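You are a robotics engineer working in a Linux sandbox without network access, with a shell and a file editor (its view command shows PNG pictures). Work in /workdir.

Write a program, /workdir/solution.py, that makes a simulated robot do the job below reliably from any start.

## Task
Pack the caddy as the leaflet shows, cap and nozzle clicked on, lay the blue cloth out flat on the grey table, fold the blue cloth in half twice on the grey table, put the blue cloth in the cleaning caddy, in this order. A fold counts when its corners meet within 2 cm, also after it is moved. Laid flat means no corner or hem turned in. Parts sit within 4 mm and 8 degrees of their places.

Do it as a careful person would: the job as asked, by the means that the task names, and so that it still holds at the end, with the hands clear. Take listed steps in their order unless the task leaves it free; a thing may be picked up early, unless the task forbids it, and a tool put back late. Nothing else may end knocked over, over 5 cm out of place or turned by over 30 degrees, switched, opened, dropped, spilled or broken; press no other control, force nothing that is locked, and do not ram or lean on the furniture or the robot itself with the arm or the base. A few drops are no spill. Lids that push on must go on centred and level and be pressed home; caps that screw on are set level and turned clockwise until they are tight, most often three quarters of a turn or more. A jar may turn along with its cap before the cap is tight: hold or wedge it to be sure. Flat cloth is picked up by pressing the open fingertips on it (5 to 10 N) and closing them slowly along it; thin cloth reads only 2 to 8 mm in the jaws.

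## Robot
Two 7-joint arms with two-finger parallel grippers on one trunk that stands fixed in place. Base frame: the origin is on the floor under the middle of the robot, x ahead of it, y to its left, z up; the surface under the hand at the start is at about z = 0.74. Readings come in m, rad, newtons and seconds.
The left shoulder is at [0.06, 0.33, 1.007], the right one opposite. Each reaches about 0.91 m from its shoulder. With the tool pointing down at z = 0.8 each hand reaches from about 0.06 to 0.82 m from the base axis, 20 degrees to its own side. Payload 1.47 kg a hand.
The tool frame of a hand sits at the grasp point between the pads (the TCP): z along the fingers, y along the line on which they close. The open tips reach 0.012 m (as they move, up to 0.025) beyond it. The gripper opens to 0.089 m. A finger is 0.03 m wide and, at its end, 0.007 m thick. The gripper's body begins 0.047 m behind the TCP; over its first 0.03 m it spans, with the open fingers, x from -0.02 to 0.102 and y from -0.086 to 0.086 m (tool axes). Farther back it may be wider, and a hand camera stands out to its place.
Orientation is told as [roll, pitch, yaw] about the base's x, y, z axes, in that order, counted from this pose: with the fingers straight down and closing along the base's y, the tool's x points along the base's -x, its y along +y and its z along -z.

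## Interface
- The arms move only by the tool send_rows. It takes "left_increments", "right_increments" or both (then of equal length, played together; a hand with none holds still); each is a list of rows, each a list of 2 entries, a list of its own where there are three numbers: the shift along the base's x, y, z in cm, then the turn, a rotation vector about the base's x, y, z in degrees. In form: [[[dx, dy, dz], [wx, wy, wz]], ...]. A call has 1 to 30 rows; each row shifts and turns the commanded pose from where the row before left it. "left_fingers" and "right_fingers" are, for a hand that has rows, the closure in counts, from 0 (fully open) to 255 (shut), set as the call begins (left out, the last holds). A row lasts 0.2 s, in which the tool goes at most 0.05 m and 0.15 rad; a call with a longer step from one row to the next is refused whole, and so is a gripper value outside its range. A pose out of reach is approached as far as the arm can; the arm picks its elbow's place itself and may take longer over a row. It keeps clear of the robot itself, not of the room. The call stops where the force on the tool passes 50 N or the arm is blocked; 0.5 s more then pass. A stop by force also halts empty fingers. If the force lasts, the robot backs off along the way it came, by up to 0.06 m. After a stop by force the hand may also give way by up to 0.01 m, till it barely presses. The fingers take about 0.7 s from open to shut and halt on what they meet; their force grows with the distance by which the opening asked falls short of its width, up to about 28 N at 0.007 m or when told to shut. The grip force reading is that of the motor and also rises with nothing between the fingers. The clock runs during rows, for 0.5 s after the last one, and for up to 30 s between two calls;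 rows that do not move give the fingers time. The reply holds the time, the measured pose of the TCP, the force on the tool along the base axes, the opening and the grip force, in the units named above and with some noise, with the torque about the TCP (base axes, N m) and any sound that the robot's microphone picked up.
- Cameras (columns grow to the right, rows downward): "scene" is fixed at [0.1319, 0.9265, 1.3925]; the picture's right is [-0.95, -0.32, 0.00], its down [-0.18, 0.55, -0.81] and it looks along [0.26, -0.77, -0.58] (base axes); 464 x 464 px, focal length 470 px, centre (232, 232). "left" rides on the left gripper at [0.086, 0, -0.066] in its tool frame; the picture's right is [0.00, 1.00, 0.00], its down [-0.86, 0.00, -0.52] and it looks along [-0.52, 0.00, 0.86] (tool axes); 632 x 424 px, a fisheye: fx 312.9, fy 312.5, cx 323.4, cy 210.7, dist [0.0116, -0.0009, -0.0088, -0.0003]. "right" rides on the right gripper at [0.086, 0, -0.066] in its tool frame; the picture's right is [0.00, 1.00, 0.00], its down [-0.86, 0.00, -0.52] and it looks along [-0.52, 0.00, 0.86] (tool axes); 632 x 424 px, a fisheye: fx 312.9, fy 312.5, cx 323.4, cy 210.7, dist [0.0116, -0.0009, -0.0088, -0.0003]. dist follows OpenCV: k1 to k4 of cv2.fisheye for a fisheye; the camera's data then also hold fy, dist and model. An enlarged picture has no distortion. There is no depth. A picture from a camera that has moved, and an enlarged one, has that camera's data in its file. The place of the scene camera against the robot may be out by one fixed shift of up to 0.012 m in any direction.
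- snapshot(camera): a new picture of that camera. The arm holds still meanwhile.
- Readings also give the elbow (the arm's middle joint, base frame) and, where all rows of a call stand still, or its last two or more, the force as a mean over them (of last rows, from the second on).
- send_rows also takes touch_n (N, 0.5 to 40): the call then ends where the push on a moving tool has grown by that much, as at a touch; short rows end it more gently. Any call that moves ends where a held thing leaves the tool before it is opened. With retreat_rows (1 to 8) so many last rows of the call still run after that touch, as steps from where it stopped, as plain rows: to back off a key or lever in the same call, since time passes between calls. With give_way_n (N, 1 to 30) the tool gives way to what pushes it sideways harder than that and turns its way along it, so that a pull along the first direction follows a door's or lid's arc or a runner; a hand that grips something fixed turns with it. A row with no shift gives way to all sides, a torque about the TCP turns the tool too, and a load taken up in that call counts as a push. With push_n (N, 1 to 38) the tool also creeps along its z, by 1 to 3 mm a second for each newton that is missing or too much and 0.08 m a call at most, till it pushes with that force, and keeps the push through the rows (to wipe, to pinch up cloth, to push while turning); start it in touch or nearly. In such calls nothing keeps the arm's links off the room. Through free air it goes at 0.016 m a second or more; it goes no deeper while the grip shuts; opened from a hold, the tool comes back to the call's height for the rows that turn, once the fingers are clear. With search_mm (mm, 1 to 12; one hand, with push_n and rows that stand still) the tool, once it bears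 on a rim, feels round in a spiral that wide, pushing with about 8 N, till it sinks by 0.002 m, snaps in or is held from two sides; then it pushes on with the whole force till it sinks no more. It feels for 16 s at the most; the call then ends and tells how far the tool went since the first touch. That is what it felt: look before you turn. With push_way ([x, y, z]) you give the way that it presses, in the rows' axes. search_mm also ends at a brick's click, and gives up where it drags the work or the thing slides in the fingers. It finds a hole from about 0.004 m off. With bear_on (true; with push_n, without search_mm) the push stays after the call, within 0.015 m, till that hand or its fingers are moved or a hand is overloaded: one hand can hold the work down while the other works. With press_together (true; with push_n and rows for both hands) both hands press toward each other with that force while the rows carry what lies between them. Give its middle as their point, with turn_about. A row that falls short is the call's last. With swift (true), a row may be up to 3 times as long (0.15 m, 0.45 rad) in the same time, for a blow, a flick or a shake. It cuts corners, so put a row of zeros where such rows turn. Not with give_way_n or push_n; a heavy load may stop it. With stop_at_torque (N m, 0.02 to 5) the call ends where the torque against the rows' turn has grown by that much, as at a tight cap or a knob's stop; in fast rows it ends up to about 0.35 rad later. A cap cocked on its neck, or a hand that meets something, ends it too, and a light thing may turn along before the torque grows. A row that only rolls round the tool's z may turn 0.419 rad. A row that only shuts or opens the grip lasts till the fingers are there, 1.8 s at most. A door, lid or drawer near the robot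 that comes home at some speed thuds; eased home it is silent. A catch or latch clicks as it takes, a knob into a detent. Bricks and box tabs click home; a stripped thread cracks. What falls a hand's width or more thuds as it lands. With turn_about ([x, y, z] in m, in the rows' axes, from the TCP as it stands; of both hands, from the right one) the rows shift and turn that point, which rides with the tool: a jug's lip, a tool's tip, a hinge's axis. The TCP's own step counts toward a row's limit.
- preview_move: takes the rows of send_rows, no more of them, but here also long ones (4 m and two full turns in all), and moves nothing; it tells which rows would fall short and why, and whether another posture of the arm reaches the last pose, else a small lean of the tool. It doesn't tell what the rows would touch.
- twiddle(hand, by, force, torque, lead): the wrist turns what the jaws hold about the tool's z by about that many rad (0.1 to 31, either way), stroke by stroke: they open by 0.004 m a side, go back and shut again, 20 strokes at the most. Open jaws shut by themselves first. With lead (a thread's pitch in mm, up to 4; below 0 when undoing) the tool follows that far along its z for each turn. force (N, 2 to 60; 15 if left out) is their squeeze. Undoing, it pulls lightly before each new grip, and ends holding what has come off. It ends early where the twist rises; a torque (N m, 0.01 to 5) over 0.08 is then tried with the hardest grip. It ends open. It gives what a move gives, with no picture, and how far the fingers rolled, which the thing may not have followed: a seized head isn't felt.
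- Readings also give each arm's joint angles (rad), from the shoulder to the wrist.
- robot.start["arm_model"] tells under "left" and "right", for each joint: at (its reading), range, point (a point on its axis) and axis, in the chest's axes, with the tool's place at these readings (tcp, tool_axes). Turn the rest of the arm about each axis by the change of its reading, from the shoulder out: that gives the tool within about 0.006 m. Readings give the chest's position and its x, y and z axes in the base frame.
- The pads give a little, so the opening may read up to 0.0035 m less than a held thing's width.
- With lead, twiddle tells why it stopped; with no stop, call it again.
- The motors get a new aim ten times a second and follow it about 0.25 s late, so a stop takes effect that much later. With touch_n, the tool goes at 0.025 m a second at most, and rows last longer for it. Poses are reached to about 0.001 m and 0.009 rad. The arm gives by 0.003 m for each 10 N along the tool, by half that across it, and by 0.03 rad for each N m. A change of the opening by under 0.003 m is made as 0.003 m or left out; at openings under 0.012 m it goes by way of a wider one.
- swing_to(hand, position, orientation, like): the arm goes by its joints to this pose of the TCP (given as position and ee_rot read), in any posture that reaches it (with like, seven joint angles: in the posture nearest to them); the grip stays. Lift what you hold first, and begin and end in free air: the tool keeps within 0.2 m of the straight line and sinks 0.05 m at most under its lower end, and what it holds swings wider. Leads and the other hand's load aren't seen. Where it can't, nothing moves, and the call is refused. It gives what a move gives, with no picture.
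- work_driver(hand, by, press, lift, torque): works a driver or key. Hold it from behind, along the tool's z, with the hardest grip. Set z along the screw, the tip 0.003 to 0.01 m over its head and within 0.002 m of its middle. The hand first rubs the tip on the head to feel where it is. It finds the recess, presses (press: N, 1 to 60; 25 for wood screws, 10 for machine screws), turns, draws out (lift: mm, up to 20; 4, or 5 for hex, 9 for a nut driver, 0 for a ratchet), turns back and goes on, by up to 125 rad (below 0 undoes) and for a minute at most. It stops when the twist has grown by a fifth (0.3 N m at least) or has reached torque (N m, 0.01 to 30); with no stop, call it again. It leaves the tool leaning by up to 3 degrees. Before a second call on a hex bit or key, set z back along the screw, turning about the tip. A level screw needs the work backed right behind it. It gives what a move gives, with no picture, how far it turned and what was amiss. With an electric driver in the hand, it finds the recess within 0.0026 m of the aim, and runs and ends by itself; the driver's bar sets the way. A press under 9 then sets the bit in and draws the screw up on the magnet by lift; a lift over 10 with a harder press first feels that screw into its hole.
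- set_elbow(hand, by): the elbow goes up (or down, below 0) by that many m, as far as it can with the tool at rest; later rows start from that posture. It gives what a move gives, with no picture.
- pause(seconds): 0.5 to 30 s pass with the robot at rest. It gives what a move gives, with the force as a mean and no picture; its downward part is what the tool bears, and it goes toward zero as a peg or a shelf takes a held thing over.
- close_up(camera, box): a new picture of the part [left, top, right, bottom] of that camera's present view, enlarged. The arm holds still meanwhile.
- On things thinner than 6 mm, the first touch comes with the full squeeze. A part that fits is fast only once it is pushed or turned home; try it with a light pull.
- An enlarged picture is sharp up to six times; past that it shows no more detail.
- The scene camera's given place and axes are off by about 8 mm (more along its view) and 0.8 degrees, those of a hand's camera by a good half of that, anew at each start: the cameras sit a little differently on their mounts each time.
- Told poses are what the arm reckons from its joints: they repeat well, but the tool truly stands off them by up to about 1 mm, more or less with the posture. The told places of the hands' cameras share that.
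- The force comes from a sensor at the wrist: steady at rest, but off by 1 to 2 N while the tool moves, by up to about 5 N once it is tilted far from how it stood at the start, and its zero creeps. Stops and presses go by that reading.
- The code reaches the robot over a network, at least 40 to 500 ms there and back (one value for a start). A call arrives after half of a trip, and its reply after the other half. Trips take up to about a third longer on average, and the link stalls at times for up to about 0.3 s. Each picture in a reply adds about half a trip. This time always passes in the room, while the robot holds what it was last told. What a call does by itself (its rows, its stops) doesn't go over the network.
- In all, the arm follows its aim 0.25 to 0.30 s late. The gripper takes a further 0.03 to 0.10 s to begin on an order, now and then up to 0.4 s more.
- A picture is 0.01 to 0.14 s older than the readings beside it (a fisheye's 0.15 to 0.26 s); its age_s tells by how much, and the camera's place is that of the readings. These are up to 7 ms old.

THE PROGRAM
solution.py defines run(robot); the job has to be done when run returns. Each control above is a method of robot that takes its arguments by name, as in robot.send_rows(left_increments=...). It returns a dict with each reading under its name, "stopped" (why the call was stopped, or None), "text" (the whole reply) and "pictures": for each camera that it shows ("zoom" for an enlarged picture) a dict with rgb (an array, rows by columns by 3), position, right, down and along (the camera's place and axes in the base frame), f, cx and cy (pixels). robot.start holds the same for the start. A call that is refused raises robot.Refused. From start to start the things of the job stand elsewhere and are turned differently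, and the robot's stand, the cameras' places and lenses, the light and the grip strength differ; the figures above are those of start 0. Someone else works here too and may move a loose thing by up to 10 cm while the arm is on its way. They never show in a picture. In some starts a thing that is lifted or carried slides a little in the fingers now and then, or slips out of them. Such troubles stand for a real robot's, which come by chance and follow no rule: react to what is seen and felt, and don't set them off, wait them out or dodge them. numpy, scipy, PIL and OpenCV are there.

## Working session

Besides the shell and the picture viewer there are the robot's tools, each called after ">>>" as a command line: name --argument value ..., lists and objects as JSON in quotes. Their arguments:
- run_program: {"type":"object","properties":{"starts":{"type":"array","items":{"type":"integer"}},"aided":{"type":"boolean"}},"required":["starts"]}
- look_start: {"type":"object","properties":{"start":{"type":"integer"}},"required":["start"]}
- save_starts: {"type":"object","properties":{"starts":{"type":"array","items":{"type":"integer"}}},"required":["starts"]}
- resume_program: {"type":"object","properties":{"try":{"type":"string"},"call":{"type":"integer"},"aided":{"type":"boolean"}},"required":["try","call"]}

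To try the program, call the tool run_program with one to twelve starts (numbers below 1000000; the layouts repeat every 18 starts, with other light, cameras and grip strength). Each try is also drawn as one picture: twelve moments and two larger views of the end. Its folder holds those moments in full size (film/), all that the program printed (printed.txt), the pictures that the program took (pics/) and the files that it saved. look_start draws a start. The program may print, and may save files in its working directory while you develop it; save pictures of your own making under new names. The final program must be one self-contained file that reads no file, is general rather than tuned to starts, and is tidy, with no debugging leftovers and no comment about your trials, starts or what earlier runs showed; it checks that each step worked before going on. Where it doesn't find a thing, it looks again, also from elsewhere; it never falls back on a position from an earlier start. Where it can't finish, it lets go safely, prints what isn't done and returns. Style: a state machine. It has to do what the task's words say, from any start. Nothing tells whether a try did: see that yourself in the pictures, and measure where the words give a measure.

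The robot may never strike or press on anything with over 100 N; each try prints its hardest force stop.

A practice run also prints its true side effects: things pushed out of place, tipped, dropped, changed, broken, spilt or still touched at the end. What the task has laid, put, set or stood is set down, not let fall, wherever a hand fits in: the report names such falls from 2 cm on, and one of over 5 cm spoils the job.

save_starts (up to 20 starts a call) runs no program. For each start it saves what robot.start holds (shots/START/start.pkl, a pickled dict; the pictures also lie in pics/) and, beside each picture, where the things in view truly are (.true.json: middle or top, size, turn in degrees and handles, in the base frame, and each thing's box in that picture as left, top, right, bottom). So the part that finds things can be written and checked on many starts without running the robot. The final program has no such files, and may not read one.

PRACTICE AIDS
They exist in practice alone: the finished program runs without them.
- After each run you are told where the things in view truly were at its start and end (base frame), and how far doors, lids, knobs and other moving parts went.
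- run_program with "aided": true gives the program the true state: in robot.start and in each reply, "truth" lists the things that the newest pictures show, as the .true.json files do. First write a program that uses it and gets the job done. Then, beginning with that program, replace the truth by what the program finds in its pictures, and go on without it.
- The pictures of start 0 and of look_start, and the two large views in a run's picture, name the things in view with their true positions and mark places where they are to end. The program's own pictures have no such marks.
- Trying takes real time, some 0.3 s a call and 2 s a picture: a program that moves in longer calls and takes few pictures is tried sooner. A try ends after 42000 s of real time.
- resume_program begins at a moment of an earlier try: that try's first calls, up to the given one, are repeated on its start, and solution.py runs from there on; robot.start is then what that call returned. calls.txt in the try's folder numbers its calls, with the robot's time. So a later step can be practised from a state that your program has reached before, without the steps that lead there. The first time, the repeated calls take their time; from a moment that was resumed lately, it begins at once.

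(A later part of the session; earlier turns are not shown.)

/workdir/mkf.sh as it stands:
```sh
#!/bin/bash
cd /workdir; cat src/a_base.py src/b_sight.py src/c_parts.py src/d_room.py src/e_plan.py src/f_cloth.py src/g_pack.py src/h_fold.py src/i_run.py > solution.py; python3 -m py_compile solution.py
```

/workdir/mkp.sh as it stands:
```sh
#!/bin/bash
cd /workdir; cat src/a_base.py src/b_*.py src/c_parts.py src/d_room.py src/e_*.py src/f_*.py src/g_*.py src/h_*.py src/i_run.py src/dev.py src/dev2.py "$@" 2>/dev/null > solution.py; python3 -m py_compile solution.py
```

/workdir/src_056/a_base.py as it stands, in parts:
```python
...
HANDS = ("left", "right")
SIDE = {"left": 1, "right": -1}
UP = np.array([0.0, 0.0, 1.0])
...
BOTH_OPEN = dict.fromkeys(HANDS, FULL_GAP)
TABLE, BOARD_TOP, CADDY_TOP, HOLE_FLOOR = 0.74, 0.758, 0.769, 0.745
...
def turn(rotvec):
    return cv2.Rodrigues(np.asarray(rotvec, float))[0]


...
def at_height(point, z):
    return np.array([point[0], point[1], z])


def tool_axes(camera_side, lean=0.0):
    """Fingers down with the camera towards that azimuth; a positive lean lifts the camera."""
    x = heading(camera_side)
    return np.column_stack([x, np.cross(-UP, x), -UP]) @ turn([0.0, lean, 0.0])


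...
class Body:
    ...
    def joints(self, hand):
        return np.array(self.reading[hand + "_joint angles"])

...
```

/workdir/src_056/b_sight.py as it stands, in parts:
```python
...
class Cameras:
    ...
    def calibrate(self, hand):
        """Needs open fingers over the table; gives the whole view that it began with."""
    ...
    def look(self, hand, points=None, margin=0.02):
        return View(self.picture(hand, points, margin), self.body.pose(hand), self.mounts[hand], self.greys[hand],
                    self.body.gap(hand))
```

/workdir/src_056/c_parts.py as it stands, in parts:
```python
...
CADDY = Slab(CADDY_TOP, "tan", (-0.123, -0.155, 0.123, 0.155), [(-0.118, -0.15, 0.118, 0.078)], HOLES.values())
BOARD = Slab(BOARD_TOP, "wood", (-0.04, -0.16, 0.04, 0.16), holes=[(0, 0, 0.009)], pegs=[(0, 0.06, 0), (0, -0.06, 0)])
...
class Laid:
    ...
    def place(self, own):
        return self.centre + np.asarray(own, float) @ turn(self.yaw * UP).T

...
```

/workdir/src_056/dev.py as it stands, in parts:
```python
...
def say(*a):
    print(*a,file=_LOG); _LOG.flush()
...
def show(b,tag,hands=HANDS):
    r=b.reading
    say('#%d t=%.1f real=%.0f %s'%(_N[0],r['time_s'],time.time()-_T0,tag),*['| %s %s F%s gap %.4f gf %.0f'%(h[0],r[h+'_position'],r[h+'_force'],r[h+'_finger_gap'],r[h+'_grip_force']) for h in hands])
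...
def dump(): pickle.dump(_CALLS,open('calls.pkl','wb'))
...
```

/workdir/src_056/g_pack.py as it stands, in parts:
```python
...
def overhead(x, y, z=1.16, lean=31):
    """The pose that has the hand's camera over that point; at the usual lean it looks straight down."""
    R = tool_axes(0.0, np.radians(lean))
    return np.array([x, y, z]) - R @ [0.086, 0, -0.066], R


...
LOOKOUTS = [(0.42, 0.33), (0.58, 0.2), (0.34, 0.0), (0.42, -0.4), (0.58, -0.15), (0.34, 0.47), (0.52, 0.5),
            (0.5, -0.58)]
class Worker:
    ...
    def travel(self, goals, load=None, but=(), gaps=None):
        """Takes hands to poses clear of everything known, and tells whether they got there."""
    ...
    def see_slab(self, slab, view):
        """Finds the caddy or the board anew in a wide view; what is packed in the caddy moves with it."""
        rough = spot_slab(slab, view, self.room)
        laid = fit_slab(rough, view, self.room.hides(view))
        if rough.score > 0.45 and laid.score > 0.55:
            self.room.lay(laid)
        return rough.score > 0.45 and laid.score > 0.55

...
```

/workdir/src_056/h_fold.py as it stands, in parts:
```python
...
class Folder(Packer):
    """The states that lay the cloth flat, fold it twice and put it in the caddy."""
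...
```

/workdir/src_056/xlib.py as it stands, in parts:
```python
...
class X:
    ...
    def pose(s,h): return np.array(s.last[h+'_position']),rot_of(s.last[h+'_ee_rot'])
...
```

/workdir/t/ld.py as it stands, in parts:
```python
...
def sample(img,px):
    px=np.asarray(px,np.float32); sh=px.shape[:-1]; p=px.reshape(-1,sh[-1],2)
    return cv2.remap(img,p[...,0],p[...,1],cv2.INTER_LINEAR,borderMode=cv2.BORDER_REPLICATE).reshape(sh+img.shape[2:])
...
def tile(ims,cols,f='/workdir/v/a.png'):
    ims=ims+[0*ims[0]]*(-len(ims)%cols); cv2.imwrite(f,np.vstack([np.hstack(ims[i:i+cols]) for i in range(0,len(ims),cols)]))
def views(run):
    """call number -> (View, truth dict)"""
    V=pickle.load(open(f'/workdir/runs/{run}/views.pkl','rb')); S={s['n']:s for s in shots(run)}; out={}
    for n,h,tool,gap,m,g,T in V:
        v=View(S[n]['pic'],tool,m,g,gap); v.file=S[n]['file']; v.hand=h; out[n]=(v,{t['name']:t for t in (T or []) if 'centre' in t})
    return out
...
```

```bash
cd /workdir && cat > exp/k1.py <<'E'
def experiment(robot):
    j=Folder(robot); b=j.body
    j.travel({hand: overhead(0.57, 0.22 * side) for hand, side in SIDE.items()}, gaps=BOTH_OPEN)
    far={h:j.cameras.calibrate(h)[0] for h in HANDS}
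    for h in HANDS: j.cameras.look(h)
    goals={}
    for h in HANDS:
        p,R=b.pose(h); Q=turn(-SIDE[h]*np.pi/2*UP); o=far[h].origin
        goals[h]=(o+Q@(p-o),Q@R)
    say('arrived',j.travel(goals),b.joints('left'),b.joints('right')); show(b,'turned')
    for h in HANDS: j.cameras.look(h)
    j.travel({"left": overhead(*LOOKOUTS[0]), "right": overhead(*LOOKOUTS[3])}); show(b,'near')
    near={h:j.cameras.look(h) for h in HANDS}
    j.see_slab(CADDY,near['right']); j.see_slab(BOARD,near['left'])
    for k in (-1,0,1):
        goals={}
        for h,slab in (('left',BOARD),('right',CADDY)):
            c=j.room.slabs[slab].place([0,0.05 if slab is CADDY else 0,0]); R=tool_axes(k*1.3-SIDE[h]*0.3,0.3)
            goals[h]=(c-R@[0.02,0,0.15],R)
        j.travel(goals)
        for h in HANDS: j.cameras.look(h)
    pickle.dump(_VIEWS,open('views.pkl','wb'))
E
./mkp.sh exp/c1.py exp/k1.py; cat exp/c1.py | head -80
```

```text
def ti(v): return np.round(1000*np.asarray(v)).astype(int)
def CT():
    t=truth('blue cloth'); return (np.array(t['own_corners']),t) if t else (None,None)
def cloth_line():
    C,t=CT()
    if C is None: return ''
    d=lambda i,j:np.linalg.norm(C[i]-C[j]); sp=max(d(i,j) for i in range(4) for j in range(4))
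    s='open %.2f top %d '%(t['lies_open'],1000*(t['top_z']-.74))
    if sp<.1: m=at_height(C.mean(0),C[:,2].min()); return s+'SPREAD xy %d 3d %d %s at %s'%(1000*max(np.linalg.norm((p-q)[:2]) for p in C for q in C),1000*sp,ti(C-m).tolist(),ti(m))
    for a,b,c,e in((0,3,1,2),(0,1,3,2)):
        if d(a,b)+d(c,e)<.15: return s+'MISS %d %d %s %s'%(1000*d(a,b),1000*d(c,e),ti(C[b]-C[a]),ti(C[e]-C[c]))
    return s+'C %s'%ti(C-[0,0,.74]).tolist()
def cerr(c):
    C,t=CT()
    if c is None: return 'None'
    if C is None: return '?'
    e=np.linalg.norm((C-c.point)[:,:2],axis=1); return ('C%d%s'%(e.argmin(),ti(c.point-C[e.argmin()])[:2]) if e.min()<.025 else '--')+' s%.2f'%c.score
def _quad(s,q,*a): say('      quad',None if q is None else 'len %s dents %s tips %s %s'%(ti(q.lengths),ti(q.dents),ti(np.linalg.norm(q.tips-q.points,axis=1)),[cerr(Corner(p,0,0))[:-6] for p in q.points]),'#%d'%_N[0])
wrap(Folder,'look_at_folded',_quad)
wrap(Folder,'holds_cloth',lambda s,r,hs:say('      holds',[(h[0],round(1000*s.body.gap(h),1),round(float(s.body.at(h)[2]),4)) for h in hs]))
wrap(ClothPlanner,'strip_place',lambda s,r,*a:say('      strip',r.middle-.087*r.out,'turn %d'%np.degrees(azimuth_of(-r.out))))
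wrap(ClothPlanner,'stowing',lambda s,r,*a:say('      stow way %d own %s cam %d ease %.2f'%(np.degrees(azimuth_of(r[1])),np.sign(s.room.slabs[CADDY].own(s.room.slabs[CADDY].centre+r[1]))[:2],np.degrees(azimuth_of(r[0][0][1][:,0])),s.ease([{'right':r[0]}],.04)[0])))
CLOTHLIM=[4,260]
def drive2(job,state,stop=None):
    try:
        while state and state.__name__!=stop:
            b=job.body; n=state.__name__
            if n=='after_packing': job.t0=b.reading['time_s']
            if hasattr(job,'t0'):
                say('#%d t=%.0f real=%.0f %s'%(_N[0],b.reading['time_s'],time.time()-_T0,n.upper()),'gaps %.1f %.1f apart %d'%(1000*b.gap('left'),1000*b.gap('right'),1000*np.linalg.norm(b.at('left')-b.at('right'))),cloth_line())
                if b.reading['time_s']-job.t0>CLOTHLIM[1] or job.attempts['find two corners of the cloth']>CLOTHLIM[0]: raise GiveUp('dev limit')
            else:
                h=job.trip.hand if job.trip else 'left'
                say('#%d t=%.1f real=%.0f %s %s | %s %s gap %.1f'%(_N[0],b.reading['time_s'],time.time()-_T0,n.upper(),getattr(job.part,'name',''),h[0],b.at(h),1000*b.gap(h)))
                if b.reading['time_s']>LIMIT[0] or sum(job.attempts.values())>LIMIT[1] or any(v>LIMIT[2] for k,v in job.attempts.items() if k.startswith('find')):
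                    say('GIVEUP dev limit',dict(job.attempts)); print('RIGID LIMIT',job.part.name)
                    if job.held is not None: raise GiveUp('holding')
                    state=job.after_packing; continue
            try: state=state()
            except GiveUp as e:
                if hasattr(job,'t0'): raise
                say('GIVEUP',e); print('GIVEUP',e); state=job.after_packing
    except GiveUp as e: say('GIVEUP',e); print('GIVEUP',e)
    finally: pickle.dump(_VIEWS,open('views.pkl','wb'))
    print(len(job.room.packed),'packed',job.steps_done,'done t=%.0f'%job.body.reading['time_s'],cloth_line()[:60])
class ClothOnly(Folder):
    def next_part(self): return self.after_packing
wrap(Outline,'square_corner',lambda s,r,*a:say('      square',cerr(r),'blunt %d'%(1000*s.distance_to(r.point)) if r else '',cloth_line()[14:],'#%d'%_N[0]))
wrap(Worker,'confirm_slab',lambda s,r,sl,*a:hasattr(s,'t0') and say('      confirm',r,'%.2f'%s.room.slabs[sl].score,s.room.slabs[sl].centre,(truth('cleaning caddy') or {}).get('centre')))
def rep(j,tag): say('      REP',tag,'gap %.1f z %.3f'%(1000*j.body.gap('right'),j.body.at('right')[2]),cloth_line())
wrap(Folder,'see_pinch',lambda s,r,h,*a:say('      pinch',h,cerr(r),'#%d'%_N[0]))
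def _ch(s,r,pl,o):
    al=sorted([*s.whole_hems(o),*s.part_hems(o)],key=lambda h:-h[0])
    say('      choose',r.__name__,[(h[0],cerr(p),'' if p.at_corner else 'P') for h,p in s.pinches.items()],*(['out %d'%np.degrees(azimuth_of(s.hem.out)),ti(s.hem.middle)[:2]] if s.hem else []),'#%d'%_N[0],'top',*['%.2f/%d %s %s;'%(m,w,cerr(p['left'])[:2],cerr(p['right'])[:2]) for m,w,p,_ in al[:3]])
wrap(Folder,'choose_hem',_ch)
wrap(Folder,'see_overhang',lambda s,r,e:say('      overhang',None if r is None else ti(r)[:2],'expected',ti(e)[:2],'tip',ti(s.body.at('right')-under_edge(.194,0,.7205)[0]),'C',ti(CT()[0]).tolist() if CT()[0] is not None else '','#%d'%_N[0]))
```

>>> run_program --starts '[123,131,124,125,126,127,128,129]' --aided true

```text
start 123: the program ran to its end; ended at 29 s after 24 calls; force stops 0; side effects: none; picture: runs/058_start123/film.png
truly, at the start (base frame, m): cleaning caddy middle [0.44, -0.427, 0.755], turned -82.0 degrees; screen spray middle [0.369, 0.281, 0.811], turned -76.0 degrees; keyboard brush middle [0.488, 0.251, 0.802], turned -96.0 degrees; air blower middle [0.643, 0.229, 0.805], turned 50.0 degrees; spray cap middle [0.438, 0.325, 0.754], turned 174.0 degrees; blower nozzle middle [0.42, 0.223, 0.764], turned -133.0 degrees; blue cloth middle [0.462, 0.008, 0.76], its own corners [[0.506, 0.095, 0.741], [0.416, 0.042, 0.741], [0.382, -0.106, 0.741], [0.585, 0.013, 0.744]], 27% lying open; grey table top [0.595, -0.085, 0.74], turned 90.0 degrees; cleaning caddy top [0.404, -0.432, 0.745], turned -82.0 degrees; parts board middle [0.488, 0.251, 0.753], turned -96.0 degrees
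truly, at the end (base frame, m): cleaning caddy middle [0.44, -0.427, 0.755], turned -82.0 degrees; screen spray middle [0.369, 0.281, 0.811], turned -76.0 degrees; keyboard brush middle [0.488, 0.251, 0.802], turned -96.0 degrees; air blower middle [0.643, 0.229, 0.805], turned 50.0 degrees; spray cap middle [0.438, 0.325, 0.754], turned 174.0 degrees; blower nozzle middle [0.42, 0.223, 0.764], turned -133.0 degrees; blue cloth middle [0.462, 0.008, 0.76], its own corners [[0.506, 0.095, 0.741], [0.416, 0.042, 0.741], [0.382, -0.106, 0.741], [0.585, 0.013, 0.744]], 27% lying open; grey table top [0.595, -0.085, 0.74], turned 90.0 degrees; cleaning caddy top [0.404, -0.432, 0.745], turned -82.0 degrees; parts board middle [0.488, 0.251, 0.753], turned -96.0 degrees; teal t-shirt middle [0.813, -0.485, 0.776], its own corners (two of the hem, then the upper outer ends) [[0.734, -0.49, 0.745], [0.806, -0.482, 0.745], [0.863, -0.584, 0.745], [0.758, -0.409, 0.745]], the middle of its top edge [0.897, -0.508, 0.749], 20% lying open; returns basket middle [0.81, -0.495, 0.76], turned -90.0 degrees; blue plug middle [0.482, -0.879, 0.746], turned 0.0 degrees; blue plug middle [0.534, -0.887, 0.746], turned 0.0 degrees

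start 131: the program ran to its end; ended at 35 s after 24 calls; force stops 0; side effects: none; picture: runs/058_start131/film.png
truly, at the start (base frame, m): cleaning caddy middle [0.417, -0.348, 0.755], turned 25.0 degrees; screen spray middle [0.561, 0.254, 0.758], turned -175.0 degrees; keyboard brush middle [0.393, 0.349, 0.802], turned -86.0 degrees; air blower middle [0.533, 0.464, 0.766], turned -2.0 degrees; spray cap middle [0.336, 0.379, 0.773], turned 66.0 degrees; blower nozzle middle [0.205, 0.307, 0.746], turned -29.0 degrees; blue cloth middle [0.45, 0.09, 0.759], its own corners [[0.491, 0.197, 0.741], [0.421, 0.1, 0.741], [0.368, -0.042, 0.741], [0.555, 0.11, 0.742]], 26% lying open; grey table top [0.595, 0.015, 0.74], turned 90.0 degrees; cleaning caddy top [0.432, -0.381, 0.745], turned 25.0 degrees; parts board middle [0.393, 0.349, 0.753], turned -86.0 degrees
truly, at the end (base frame, m): cleaning caddy middle [0.417, -0.348, 0.755], turned 25.0 degrees; screen spray middle [0.561, 0.254, 0.758], turned -175.0 degrees; keyboard brush middle [0.393, 0.349, 0.802], turned -86.0 degrees; air blower middle [0.533, 0.464, 0.766], turned -2.0 degrees; spray cap middle [0.336, 0.379, 0.773], turned 66.0 degrees; blower nozzle middle [0.205, 0.307, 0.746], turned -29.0 degrees; blue cloth middle [0.45, 0.09, 0.759], its own corners [[0.491, 0.197, 0.741], [0.421, 0.1, 0.741], [0.368, -0.042, 0.741], [0.555, 0.11, 0.742]], 26% lying open; grey table top [0.595, 0.015, 0.74], turned 90.0 degrees; cleaning caddy top [0.432, -0.381, 0.745], turned 25.0 degrees; parts board middle [0.393, 0.349, 0.753], turned -86.0 degrees; teal t-shirt middle [0.813, -0.385, 0.776], its own corners (two of the hem, then the upper outer ends) [[0.734, -0.39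, 0.745], [0.806, -0.382, 0.745], [0.862, -0.484, 0.745], [0.758, -0.309, 0.745]], the middle of its top edge [0.897, -0.408, 0.749], 20% lying open; returns basket middle [0.81, -0.395, 0.76], turned -90.0 degrees

start 124: the program ran to its end; ended at 38 s after 24 calls; force stops 0; side effects: none; picture: runs/058_start124/film.png
truly, at the start (base frame, m): cleaning caddy middle [0.447, -0.447, 0.755], turned 39.0 degrees; screen spray middle [0.449, 0.298, 0.811], turned -95.0 degrees; keyboard brush middle [0.387, 0.304, 0.802], turned -95.0 degrees; air blower middle [0.243, 0.428, 0.766], turned -8.0 degrees; spray cap middle [0.255, 0.278, 0.773], turned 152.0 degrees; blower nozzle middle [0.344, 0.345, 0.764], turned 89.0 degrees; blue cloth middle [0.454, -0.088, 0.761], its own corners [[0.472, 0.016, 0.741], [0.422, -0.083, 0.741], [0.406, -0.22, 0.741], [0.557, -0.029, 0.742]], 27% lying open; grey table top [0.595, -0.085, 0.74], turned 90.0 degrees; cleaning caddy top [0.469, -0.475, 0.745], turned 39.0 degrees; teal t-shirt middle [0.813, -0.485, 0.776], its own corners (two of the hem, then the upper outer ends) [[0.734, -0.49, 0.745], [0.806, -0.482, 0.745], [0.863, -0.584, 0.745], [0.758, -0.409, 0.745]], the middle of its top edge [0.897, -0.508, 0.749], 20% lying open; parts board middle [0.387, 0.304, 0.753], turned -95.0 degrees; returns basket middle [0.81, -0.495, 0.76], turned -90.0 degrees
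truly, at the end (base frame, m): cleaning caddy middle [0.447, -0.447, 0.755], turned 39.0 degrees; screen spray middle [0.449, 0.298, 0.811], turned -95.0 degrees; keyboard brush middle [0.387, 0.304, 0.802], turned -95.0 degrees; air blower middle [0.243, 0.428, 0.766], turned -8.0 degrees; spray cap middle [0.255, 0.278, 0.773], turned 152.0 degrees; blower nozzle middle [0.344, 0.345, 0.764], turned 89.0 degrees; blue cloth middle [0.454, -0.088, 0.761], its own corners [[0.472, 0.016, 0.741], [0.422, -0.083, 0.741], [0.406, -0.22, 0.741], [0.557, -0.029, 0.742]], 27% lying open; grey table top [0.595, -0.085, 0.74], turned 90.0 degrees; cleaning caddy top [0.469, -0.475, 0.745], turned 39.0 degrees; parts board middle [0.387, 0.304, 0.753], turned -95.0 degrees; teal t-shirt middle [0.813, -0.485, 0.776], its own corners (two of the hem, then the upper outer ends) [[0.734, -0.49, 0.745], [0.806, -0.482, 0.745], [0.863, -0.584, 0.745], [0.758, -0.409, 0.745]], the middle of its top edge [0.897, -0.508, 0.749], 20% lying open; returns basket middle [0.81, -0.495, 0.76], turned -90.0 degrees; blue plug middle [0.482, -0.879, 0.746], turned 0.0 degrees

start 125: the program ran to its end; ended at 37 s after 24 calls; force stops 0; side effects: none; picture: runs/058_start125/film.png
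truly, at the start (base frame, m): cleaning caddy middle [0.434, -0.47, 0.755], turned 94.0 degrees; screen spray middle [0.387, 0.134, 0.758], turned -3.0 degrees; keyboard brush middle [0.375, 0.266, 0.802], turned -92.0 degrees; air blower middle [0.486, 0.373, 0.766], turned 166.0 degrees; spray cap middle [0.472, 0.245, 0.773], turned 160.0 degrees; blower nozzle middle [0.396, 0.301, 0.764], turned -120.0 degrees; blue cloth middle [0.444, -0.077, 0.762], its own corners [[0.463, 0.032, 0.741], [0.378, -0.064, 0.741], [0.397, -0.206, 0.741], [0.536, -0.008, 0.742]], 27% lying open; grey table top [0.595, -0.085, 0.74], turned 90.0 degrees; cleaning caddy top [0.47, -0.467, 0.745], turned 94.0 degrees; parts board middle [0.375, 0.266, 0.753], turned -92.0 degrees
truly, at the end (base frame, m): cleaning caddy middle [0.434, -0.47, 0.755], turned 94.0 degrees; screen spray middle [0.387, 0.134, 0.758], turned -3.0 degrees; keyboard brush middle [0.375, 0.266, 0.802], turned -92.0 degrees; air blower middle [0.486, 0.373, 0.766], turned 166.0 degrees; spray cap middle [0.472, 0.245, 0.773], turned 160.0 degrees; blower nozzle middle [0.396, 0.301, 0.764], turned -120.0 degrees; blue cloth middle [0.444, -0.077, 0.762], its own corners [[0.463, 0.032, 0.741], [0.378, -0.064, 0.741], [0.397, -0.206, 0.741], [0.536, -0.008, 0.742]], 27% lying open; grey table top [0.595, -0.085, 0.74], turned 90.0 degrees; cleaning caddy top [0.47, -0.467, 0.745], turned 94.0 degrees; parts board middle [0.375, 0.266, 0.753], turned -92.0 degrees; blue plug middle [0.482, -0.879, 0.746], turned 0.0 degrees; blue plug middle [0.534, -0.887, 0.746], turned 0.0 degrees; green plug middle [0.58, -0.877, 0.746], turned 0.0 degrees; teal t-shirt middle [0.813, -0.485, 0.776], its own corners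 (two of the hem, then the upper outer ends) [[0.734, -0.49, 0.745], [0.806, -0.482, 0.745], [0.863, -0.584, 0.745], [0.758, -0.409, 0.745]], the middle of its top edge [0.897, -0.508, 0.749], 20% lying open

start 126: the program ran to its end; ended at 28 s after 24 calls; force stops 0; side effects: none; picture: runs/058_start126/film.png
truly, at the start (base frame, m): cleaning caddy middle [0.472, -0.429, 0.755], turned 90.0 degrees; screen spray middle [0.522, 0.172, 0.758], turned -156.0 degrees; keyboard brush middle [0.402, 0.252, 0.802], turned -66.0 degrees; air blower middle [0.544, 0.315, 0.805], turned 124.0 degrees; spray cap middle [0.347, 0.207, 0.773], turned 173.0 degrees; blower nozzle middle [0.436, 0.307, 0.764], turned -93.0 degrees; blue cloth middle [0.446, -0.007, 0.761], its own corners [[0.474, 0.104, 0.741], [0.386, -0.002, 0.741], [0.39, -0.12, 0.741], [0.54, 0.031, 0.744]], 24% lying open; grey table top [0.595, -0.085, 0.74], turned 90.0 degrees; cleaning caddy top [0.508, -0.43, 0.745], turned 90.0 degrees; parts board middle [0.402, 0.252, 0.753], turned -66.0 degrees; teal t-shirt middle [0.813, -0.486, 0.776], its own corners (two of the hem, then the upper outer ends) [[0.734, -0.49, 0.745], [0.806, -0.482, 0.745], [0.862, -0.584, 0.745], [0.758, -0.409, 0.745]], the middle of its top edge [0.897, -0.509, 0.749], 20% lying open; returns basket middle [0.81, -0.495, 0.76], turned -90.0 degrees
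truly, at the end (base frame, m): cleaning caddy middle [0.472, -0.429, 0.755], turned 90.0 degrees; screen spray middle [0.522, 0.172, 0.758], turned -156.0 degrees; keyboard brush middle [0.402, 0.252, 0.802], turned -66.0 degrees; air blower middle [0.544, 0.315, 0.805], turned 124.0 degrees; spray cap middle [0.347, 0.207, 0.773], turned 173.0 degrees; blower nozzle middle [0.436, 0.307, 0.764], turned -93.0 degrees; blue cloth middle [0.446, -0.007, 0.761], its own corners [[0.474, 0.104, 0.741], [0.386, -0.002, 0.741], [0.39, -0.12, 0.741], [0.54, 0.031, 0.744]], 24% lying open; grey table top [0.595, -0.085, 0.74], turned 90.0 degrees; cleaning caddy top [0.508, -0.43, 0.745], turned 90.0 degrees; parts board middle [0.402, 0.252, 0.753], turned -66.0 degrees; teal t-shirt middle [0.813, -0.486, 0.776], its own corners (two of the hem, then the upper outer ends) [[0.734, -0.49, 0.745], [0.806, -0.482, 0.745], [0.862, -0.584, 0.745], [0.758, -0.409, 0.745]], the middle of its top edge [0.897, -0.509, 0.749], 20% lying open; returns basket middle [0.81, -0.495, 0.76], turned -90.0 degrees; blue plug middle [0.482, -0.88, 0.746], turned 0.0 degrees; blue plug middle [0.534, -0.888, 0.746], turned 0.0 degrees

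start 127: the program ran to its end; ended at 29 s after 24 calls; force stops 0; side effects: none; picture: runs/058_start127/film.png
truly, at the start (base frame, m): cleaning caddy middle [0.453, -0.323, 0.755], turned -135.0 degrees; screen spray middle [0.612, 0.462, 0.759], turned 4.0 degrees; keyboard brush middle [0.486, 0.341, 0.802], turned -87.0 degrees; air blower middle [0.639, 0.314, 0.805], turned 128.0 degrees; spray cap middle [0.362, 0.298, 0.773], turned -163.0 degrees; blower nozzle middle [0.346, 0.393, 0.746], turned 98.0 degrees; blue cloth middle [0.441, 0.025, 0.761], its own corners [[0.445, 0.136, 0.741], [0.406, 0.023, 0.741], [0.403, -0.119, 0.741], [0.537, 0.071, 0.742]], 24% lying open; grey table top [0.595, 0.015, 0.74], turned 90.0 degrees; cleaning caddy top [0.427, -0.297, 0.745], turned -135.0 degrees; parts board middle [0.486, 0.341, 0.753], turned -87.0 degrees
truly, at the end (base frame, m): cleaning caddy middle [0.453, -0.323, 0.755], turned -135.0 degrees; screen spray middle [0.612, 0.462, 0.759], turned 4.0 degrees; keyboard brush middle [0.486, 0.341, 0.802], turned -87.0 degrees; air blower middle [0.639, 0.314, 0.805], turned 128.0 degrees; spray cap middle [0.362, 0.298, 0.773], turned -163.0 degrees; blower nozzle middle [0.346, 0.393, 0.746], turned 98.0 degrees; blue cloth middle [0.441, 0.025, 0.761], its own corners [[0.445, 0.136, 0.741], [0.406, 0.023, 0.741], [0.403, -0.119, 0.741], [0.537, 0.071, 0.742]], 24% lying open; grey table top [0.595, 0.015, 0.74], turned 90.0 degrees; cleaning caddy top [0.427, -0.297, 0.745], turned -135.0 degrees; parts board middle [0.486, 0.341, 0.753], turned -87.0 degrees; teal t-shirt middle [0.813, -0.385, 0.776], its own corners (two of the hem, then the upper outer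 ends) [[0.734, -0.39, 0.745], [0.806, -0.382, 0.745], [0.862, -0.484, 0.745], [0.758, -0.309, 0.745]], the middle of its top edge [0.897, -0.408, 0.749], 20% lying open; returns basket middle [0.81, -0.395, 0.76], turned -90.0 degrees; blue plug middle [0.482, -0.779, 0.746], turned 0.0 degrees; blue plug middle [0.534, -0.787, 0.746], turned 0.0 degrees

start 128: the program ran to its end; ended at 36 s after 24 calls; force stops 0; side effects: none; picture: runs/058_start128/film.png
truly, at the start (base frame, m): cleaning caddy middle [0.472, -0.366, 0.755], turned 159.0 degrees; screen spray middle [0.449, 0.275, 0.811], turned -51.0 degrees; keyboard brush middle [0.394, 0.294, 0.802], turned -82.0 degrees; air blower middle [0.515, 0.429, 0.766], turned -172.0 degrees; spray cap middle [0.215, 0.195, 0.755], turned 109.0 degrees; blower nozzle middle [0.335, 0.322, 0.764], turned 75.0 degrees; blue cloth middle [0.444, -0.023, 0.762], its own corners [[0.472, 0.076, 0.741], [0.383, -0.019, 0.741], [0.402, -0.145, 0.741], [0.524, 0.034, 0.741]], 24% lying open; grey table top [0.595, -0.085, 0.74], turned 90.0 degrees; cleaning caddy top [0.485, -0.333, 0.745], turned 159.0 degrees; parts board middle [0.394, 0.294, 0.753], turned -82.0 degrees
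truly, at the end (base frame, m): cleaning caddy middle [0.472, -0.366, 0.755], turned 159.0 degrees; screen spray middle [0.449, 0.275, 0.811], turned -51.0 degrees; keyboard brush middle [0.394, 0.294, 0.802], turned -82.0 degrees; air blower middle [0.515, 0.429, 0.766], turned -172.0 degrees; spray cap middle [0.215, 0.195, 0.755], turned 109.0 degrees; blower nozzle middle [0.335, 0.322, 0.764], turned 75.0 degrees; blue cloth middle [0.444, -0.023, 0.762], its own corners [[0.472, 0.076, 0.741], [0.383, -0.019, 0.741], [0.402, -0.145, 0.741], [0.524, 0.034, 0.741]], 24% lying open; grey table top [0.595, -0.085, 0.74], turned 90.0 degrees; cleaning caddy top [0.485, -0.333, 0.745], turned 159.0 degrees; parts board middle [0.394, 0.294, 0.753], turned -82.0 degrees; teal t-shirt middle [0.813, -0.485, 0.776], its own corners (two of the hem, then the upper outer ends) [[0.734, -0.49, 0.745], [0.806, -0.482, 0.745], [0.863, -0.584, 0.745], [0.758, -0.409, 0.745]], the middle of its top edge [0.897, -0.508, 0.749], 20% lying open; returns basket middle [0.81, -0.495, 0.76], turned -90.0 degrees

start 129: the program ran to its end; ended at 39 s after 24 calls; force stops 0; side effects: none; picture: runs/058_start129/film.png
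truly, at the start (base frame, m): cleaning caddy middle [0.467, -0.447, 0.755], turned 127.0 degrees; screen spray middle [0.473, 0.212, 0.811], turned 85.0 degrees; keyboard brush middle [0.42, 0.249, 0.802], turned -102.0 degrees; air blower middle [0.56, 0.236, 0.805], turned -67.0 degrees; spray cap middle [0.302, 0.248, 0.773], turned 34.0 degrees; blower nozzle middle [0.343, 0.19, 0.746], turned -178.0 degrees; blue cloth middle [0.359, -0.024, 0.76], its own corners [[0.404, 0.068, 0.741], [0.307, 0.009, 0.741], [0.276, -0.134, 0.741], [0.471, -0.032, 0.741]], 25% lying open; grey table top [0.595, -0.085, 0.74], turned 90.0 degrees; cleaning caddy top [0.496, -0.425, 0.745], turned 127.0 degrees; parts board middle [0.42, 0.249, 0.753], turned -102.0 degrees; caddy leaflet middle [0.838, -0.096, 0.873], turned -87.0 degrees; teal t-shirt middle [0.813, -0.485, 0.776], its own corners (two of the hem, then the upper outer ends) [[0.734, -0.49, 0.745], [0.806, -0.482, 0.745], [0.863, -0.584, 0.745], [0.758, -0.409, 0.745]], the middle of its top edge [0.897, -0.508, 0.749], 20% lying open
truly, at the end (base frame, m): cleaning caddy middle [0.467, -0.447, 0.755], turned 127.0 degrees; screen spray middle [0.473, 0.212, 0.811], turned 85.0 degrees; keyboard brush middle [0.42, 0.249, 0.802], turned -102.0 degrees; air blower middle [0.56, 0.236, 0.805], turned -67.0 degrees; spray cap middle [0.302, 0.248, 0.773], turned 34.0 degrees; blower nozzle middle [0.343, 0.19, 0.746], turned -178.0 degrees; blue cloth middle [0.359, -0.024, 0.76], its own corners [[0.404, 0.068, 0.741], [0.307, 0.009, 0.741], [0.276, -0.134, 0.741], [0.471, -0.032, 0.741]], 25% lying open; grey table top [0.595, -0.085, 0.74], turned 90.0 degrees; cleaning caddy top [0.496, -0.425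, 0.745], turned 127.0 degrees; parts board middle [0.42, 0.249, 0.753], turned -102.0 degrees; green plug middle [0.58, -0.877, 0.746], turned 0.0 degrees; teal t-shirt middle [0.813, -0.485, 0.776], its own corners (two of the hem, then the upper outer ends) [[0.734, -0.49, 0.745], [0.806, -0.482, 0.745], [0.863, -0.584, 0.745], [0.758, -0.409, 0.745]], the middle of its top edge [0.897, -0.508, 0.749], 20% lying open; returns basket middle [0.81, -0.495, 0.76], turned -90.0 degrees; green plug middle [0.632, -0.885, 0.746], turned 0.0 degrees
```

```bash
cd /workdir && ./mkf.sh; cat runs/058_start123/log.txt; cat > t/k1.py <<'E'
exec(open('/workdir/t/ld.py').read())
def detail(view,grid):
    light=np.log(view.rgb.sum(2)+0.1)
    d=cv2.GaussianBlur(light,(0,0),0.7)-cv2.GaussianBlur(light,(0,0),2.5)
    d[cv2.dilate(np.uint8(view.fingers),np.ones((25,25)))>0]=np.nan
    return view.sample(np.clip(d,-.04,.04),grid)
ims=[]
for st in (123,131):
    V=views(f'058_start{st}'); ns=sorted(V)
    for k in (0,1):
        a,b=V[ns[k]][0],V[ns[k+2]][0]
        print(st,a.hand,1000*(a.origin-b.origin))
        r=np.arange(-200,201)*.001; grid=at_height(a.origin,TABLE)+np.dstack([*np.meshgrid(r,r),np.zeros((401,401))])
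        A,B=detail(a,grid),detail(b,grid)
        ims+= [np.uint8(np.clip(np.nan_to_num(a.sample(a.rgb,grid))*140,0,255))[:,:,::-1].copy(),np.uint8(np.clip(np.nan_to_num(b.sample(b.rgb,grid))*140,0,255))[:,:,::-1].copy(),np.uint8(np.dstack([128+3000*np.nan_to_num(A),128+3000*np.nan_to_num(B),128+3000*np.nan_to_num(B)]))]
tile(ims,3)
E
python3 t/k1.py
```

```text
      calib left [-2.1 -6.3 10.8] [-0.25 -0.07  0.13] met 0.79 [118.7236 118.6666 100.3656]
      calib right [1.1 2.5 0.8] [-0.2  -0.07  0.22] met 0.81 [144.3614 143.9964 121.554 ]
arrived True [ 0.283  0.129 -0.435  1.707  0.595  1.435 -1.841] [ 0.859  0.241 -1.094  1.688  0.738  1.518 -1.918]
#10 t=12.4 real=15 turned | l [0.5687, 0.2704, 1.059] F[-0.2, -0.4, -0.4] gap 0.0887 gf 0 | r [0.5692, -0.263, 1.0585] F[-0.8, 0.3, -0.4] gap 0.0887 gf 0
#13 t=17.1 real=20 near | l [0.3803, 0.3303, 1.0587] F[0.1, -0.6, -0.5] gap 0.0887 gf 0 | r [0.3803, -0.4001, 1.059] F[0.2, 0.4, -0.2] gap 0.0887 gf 0
      slab tan True [ 0.4374 -0.4301  0.7688] 278 0.86
      slab wood True [0.4905 0.2517 0.758 ] 264 0.85
123 left [0.2904 0.032  0.0726]
123 right [-0.9144 -0.823   0.3227]
131 left [ 0.3033  0.6372 -0.0999]
131 right [-0.0323 -1.825   0.3151]
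```

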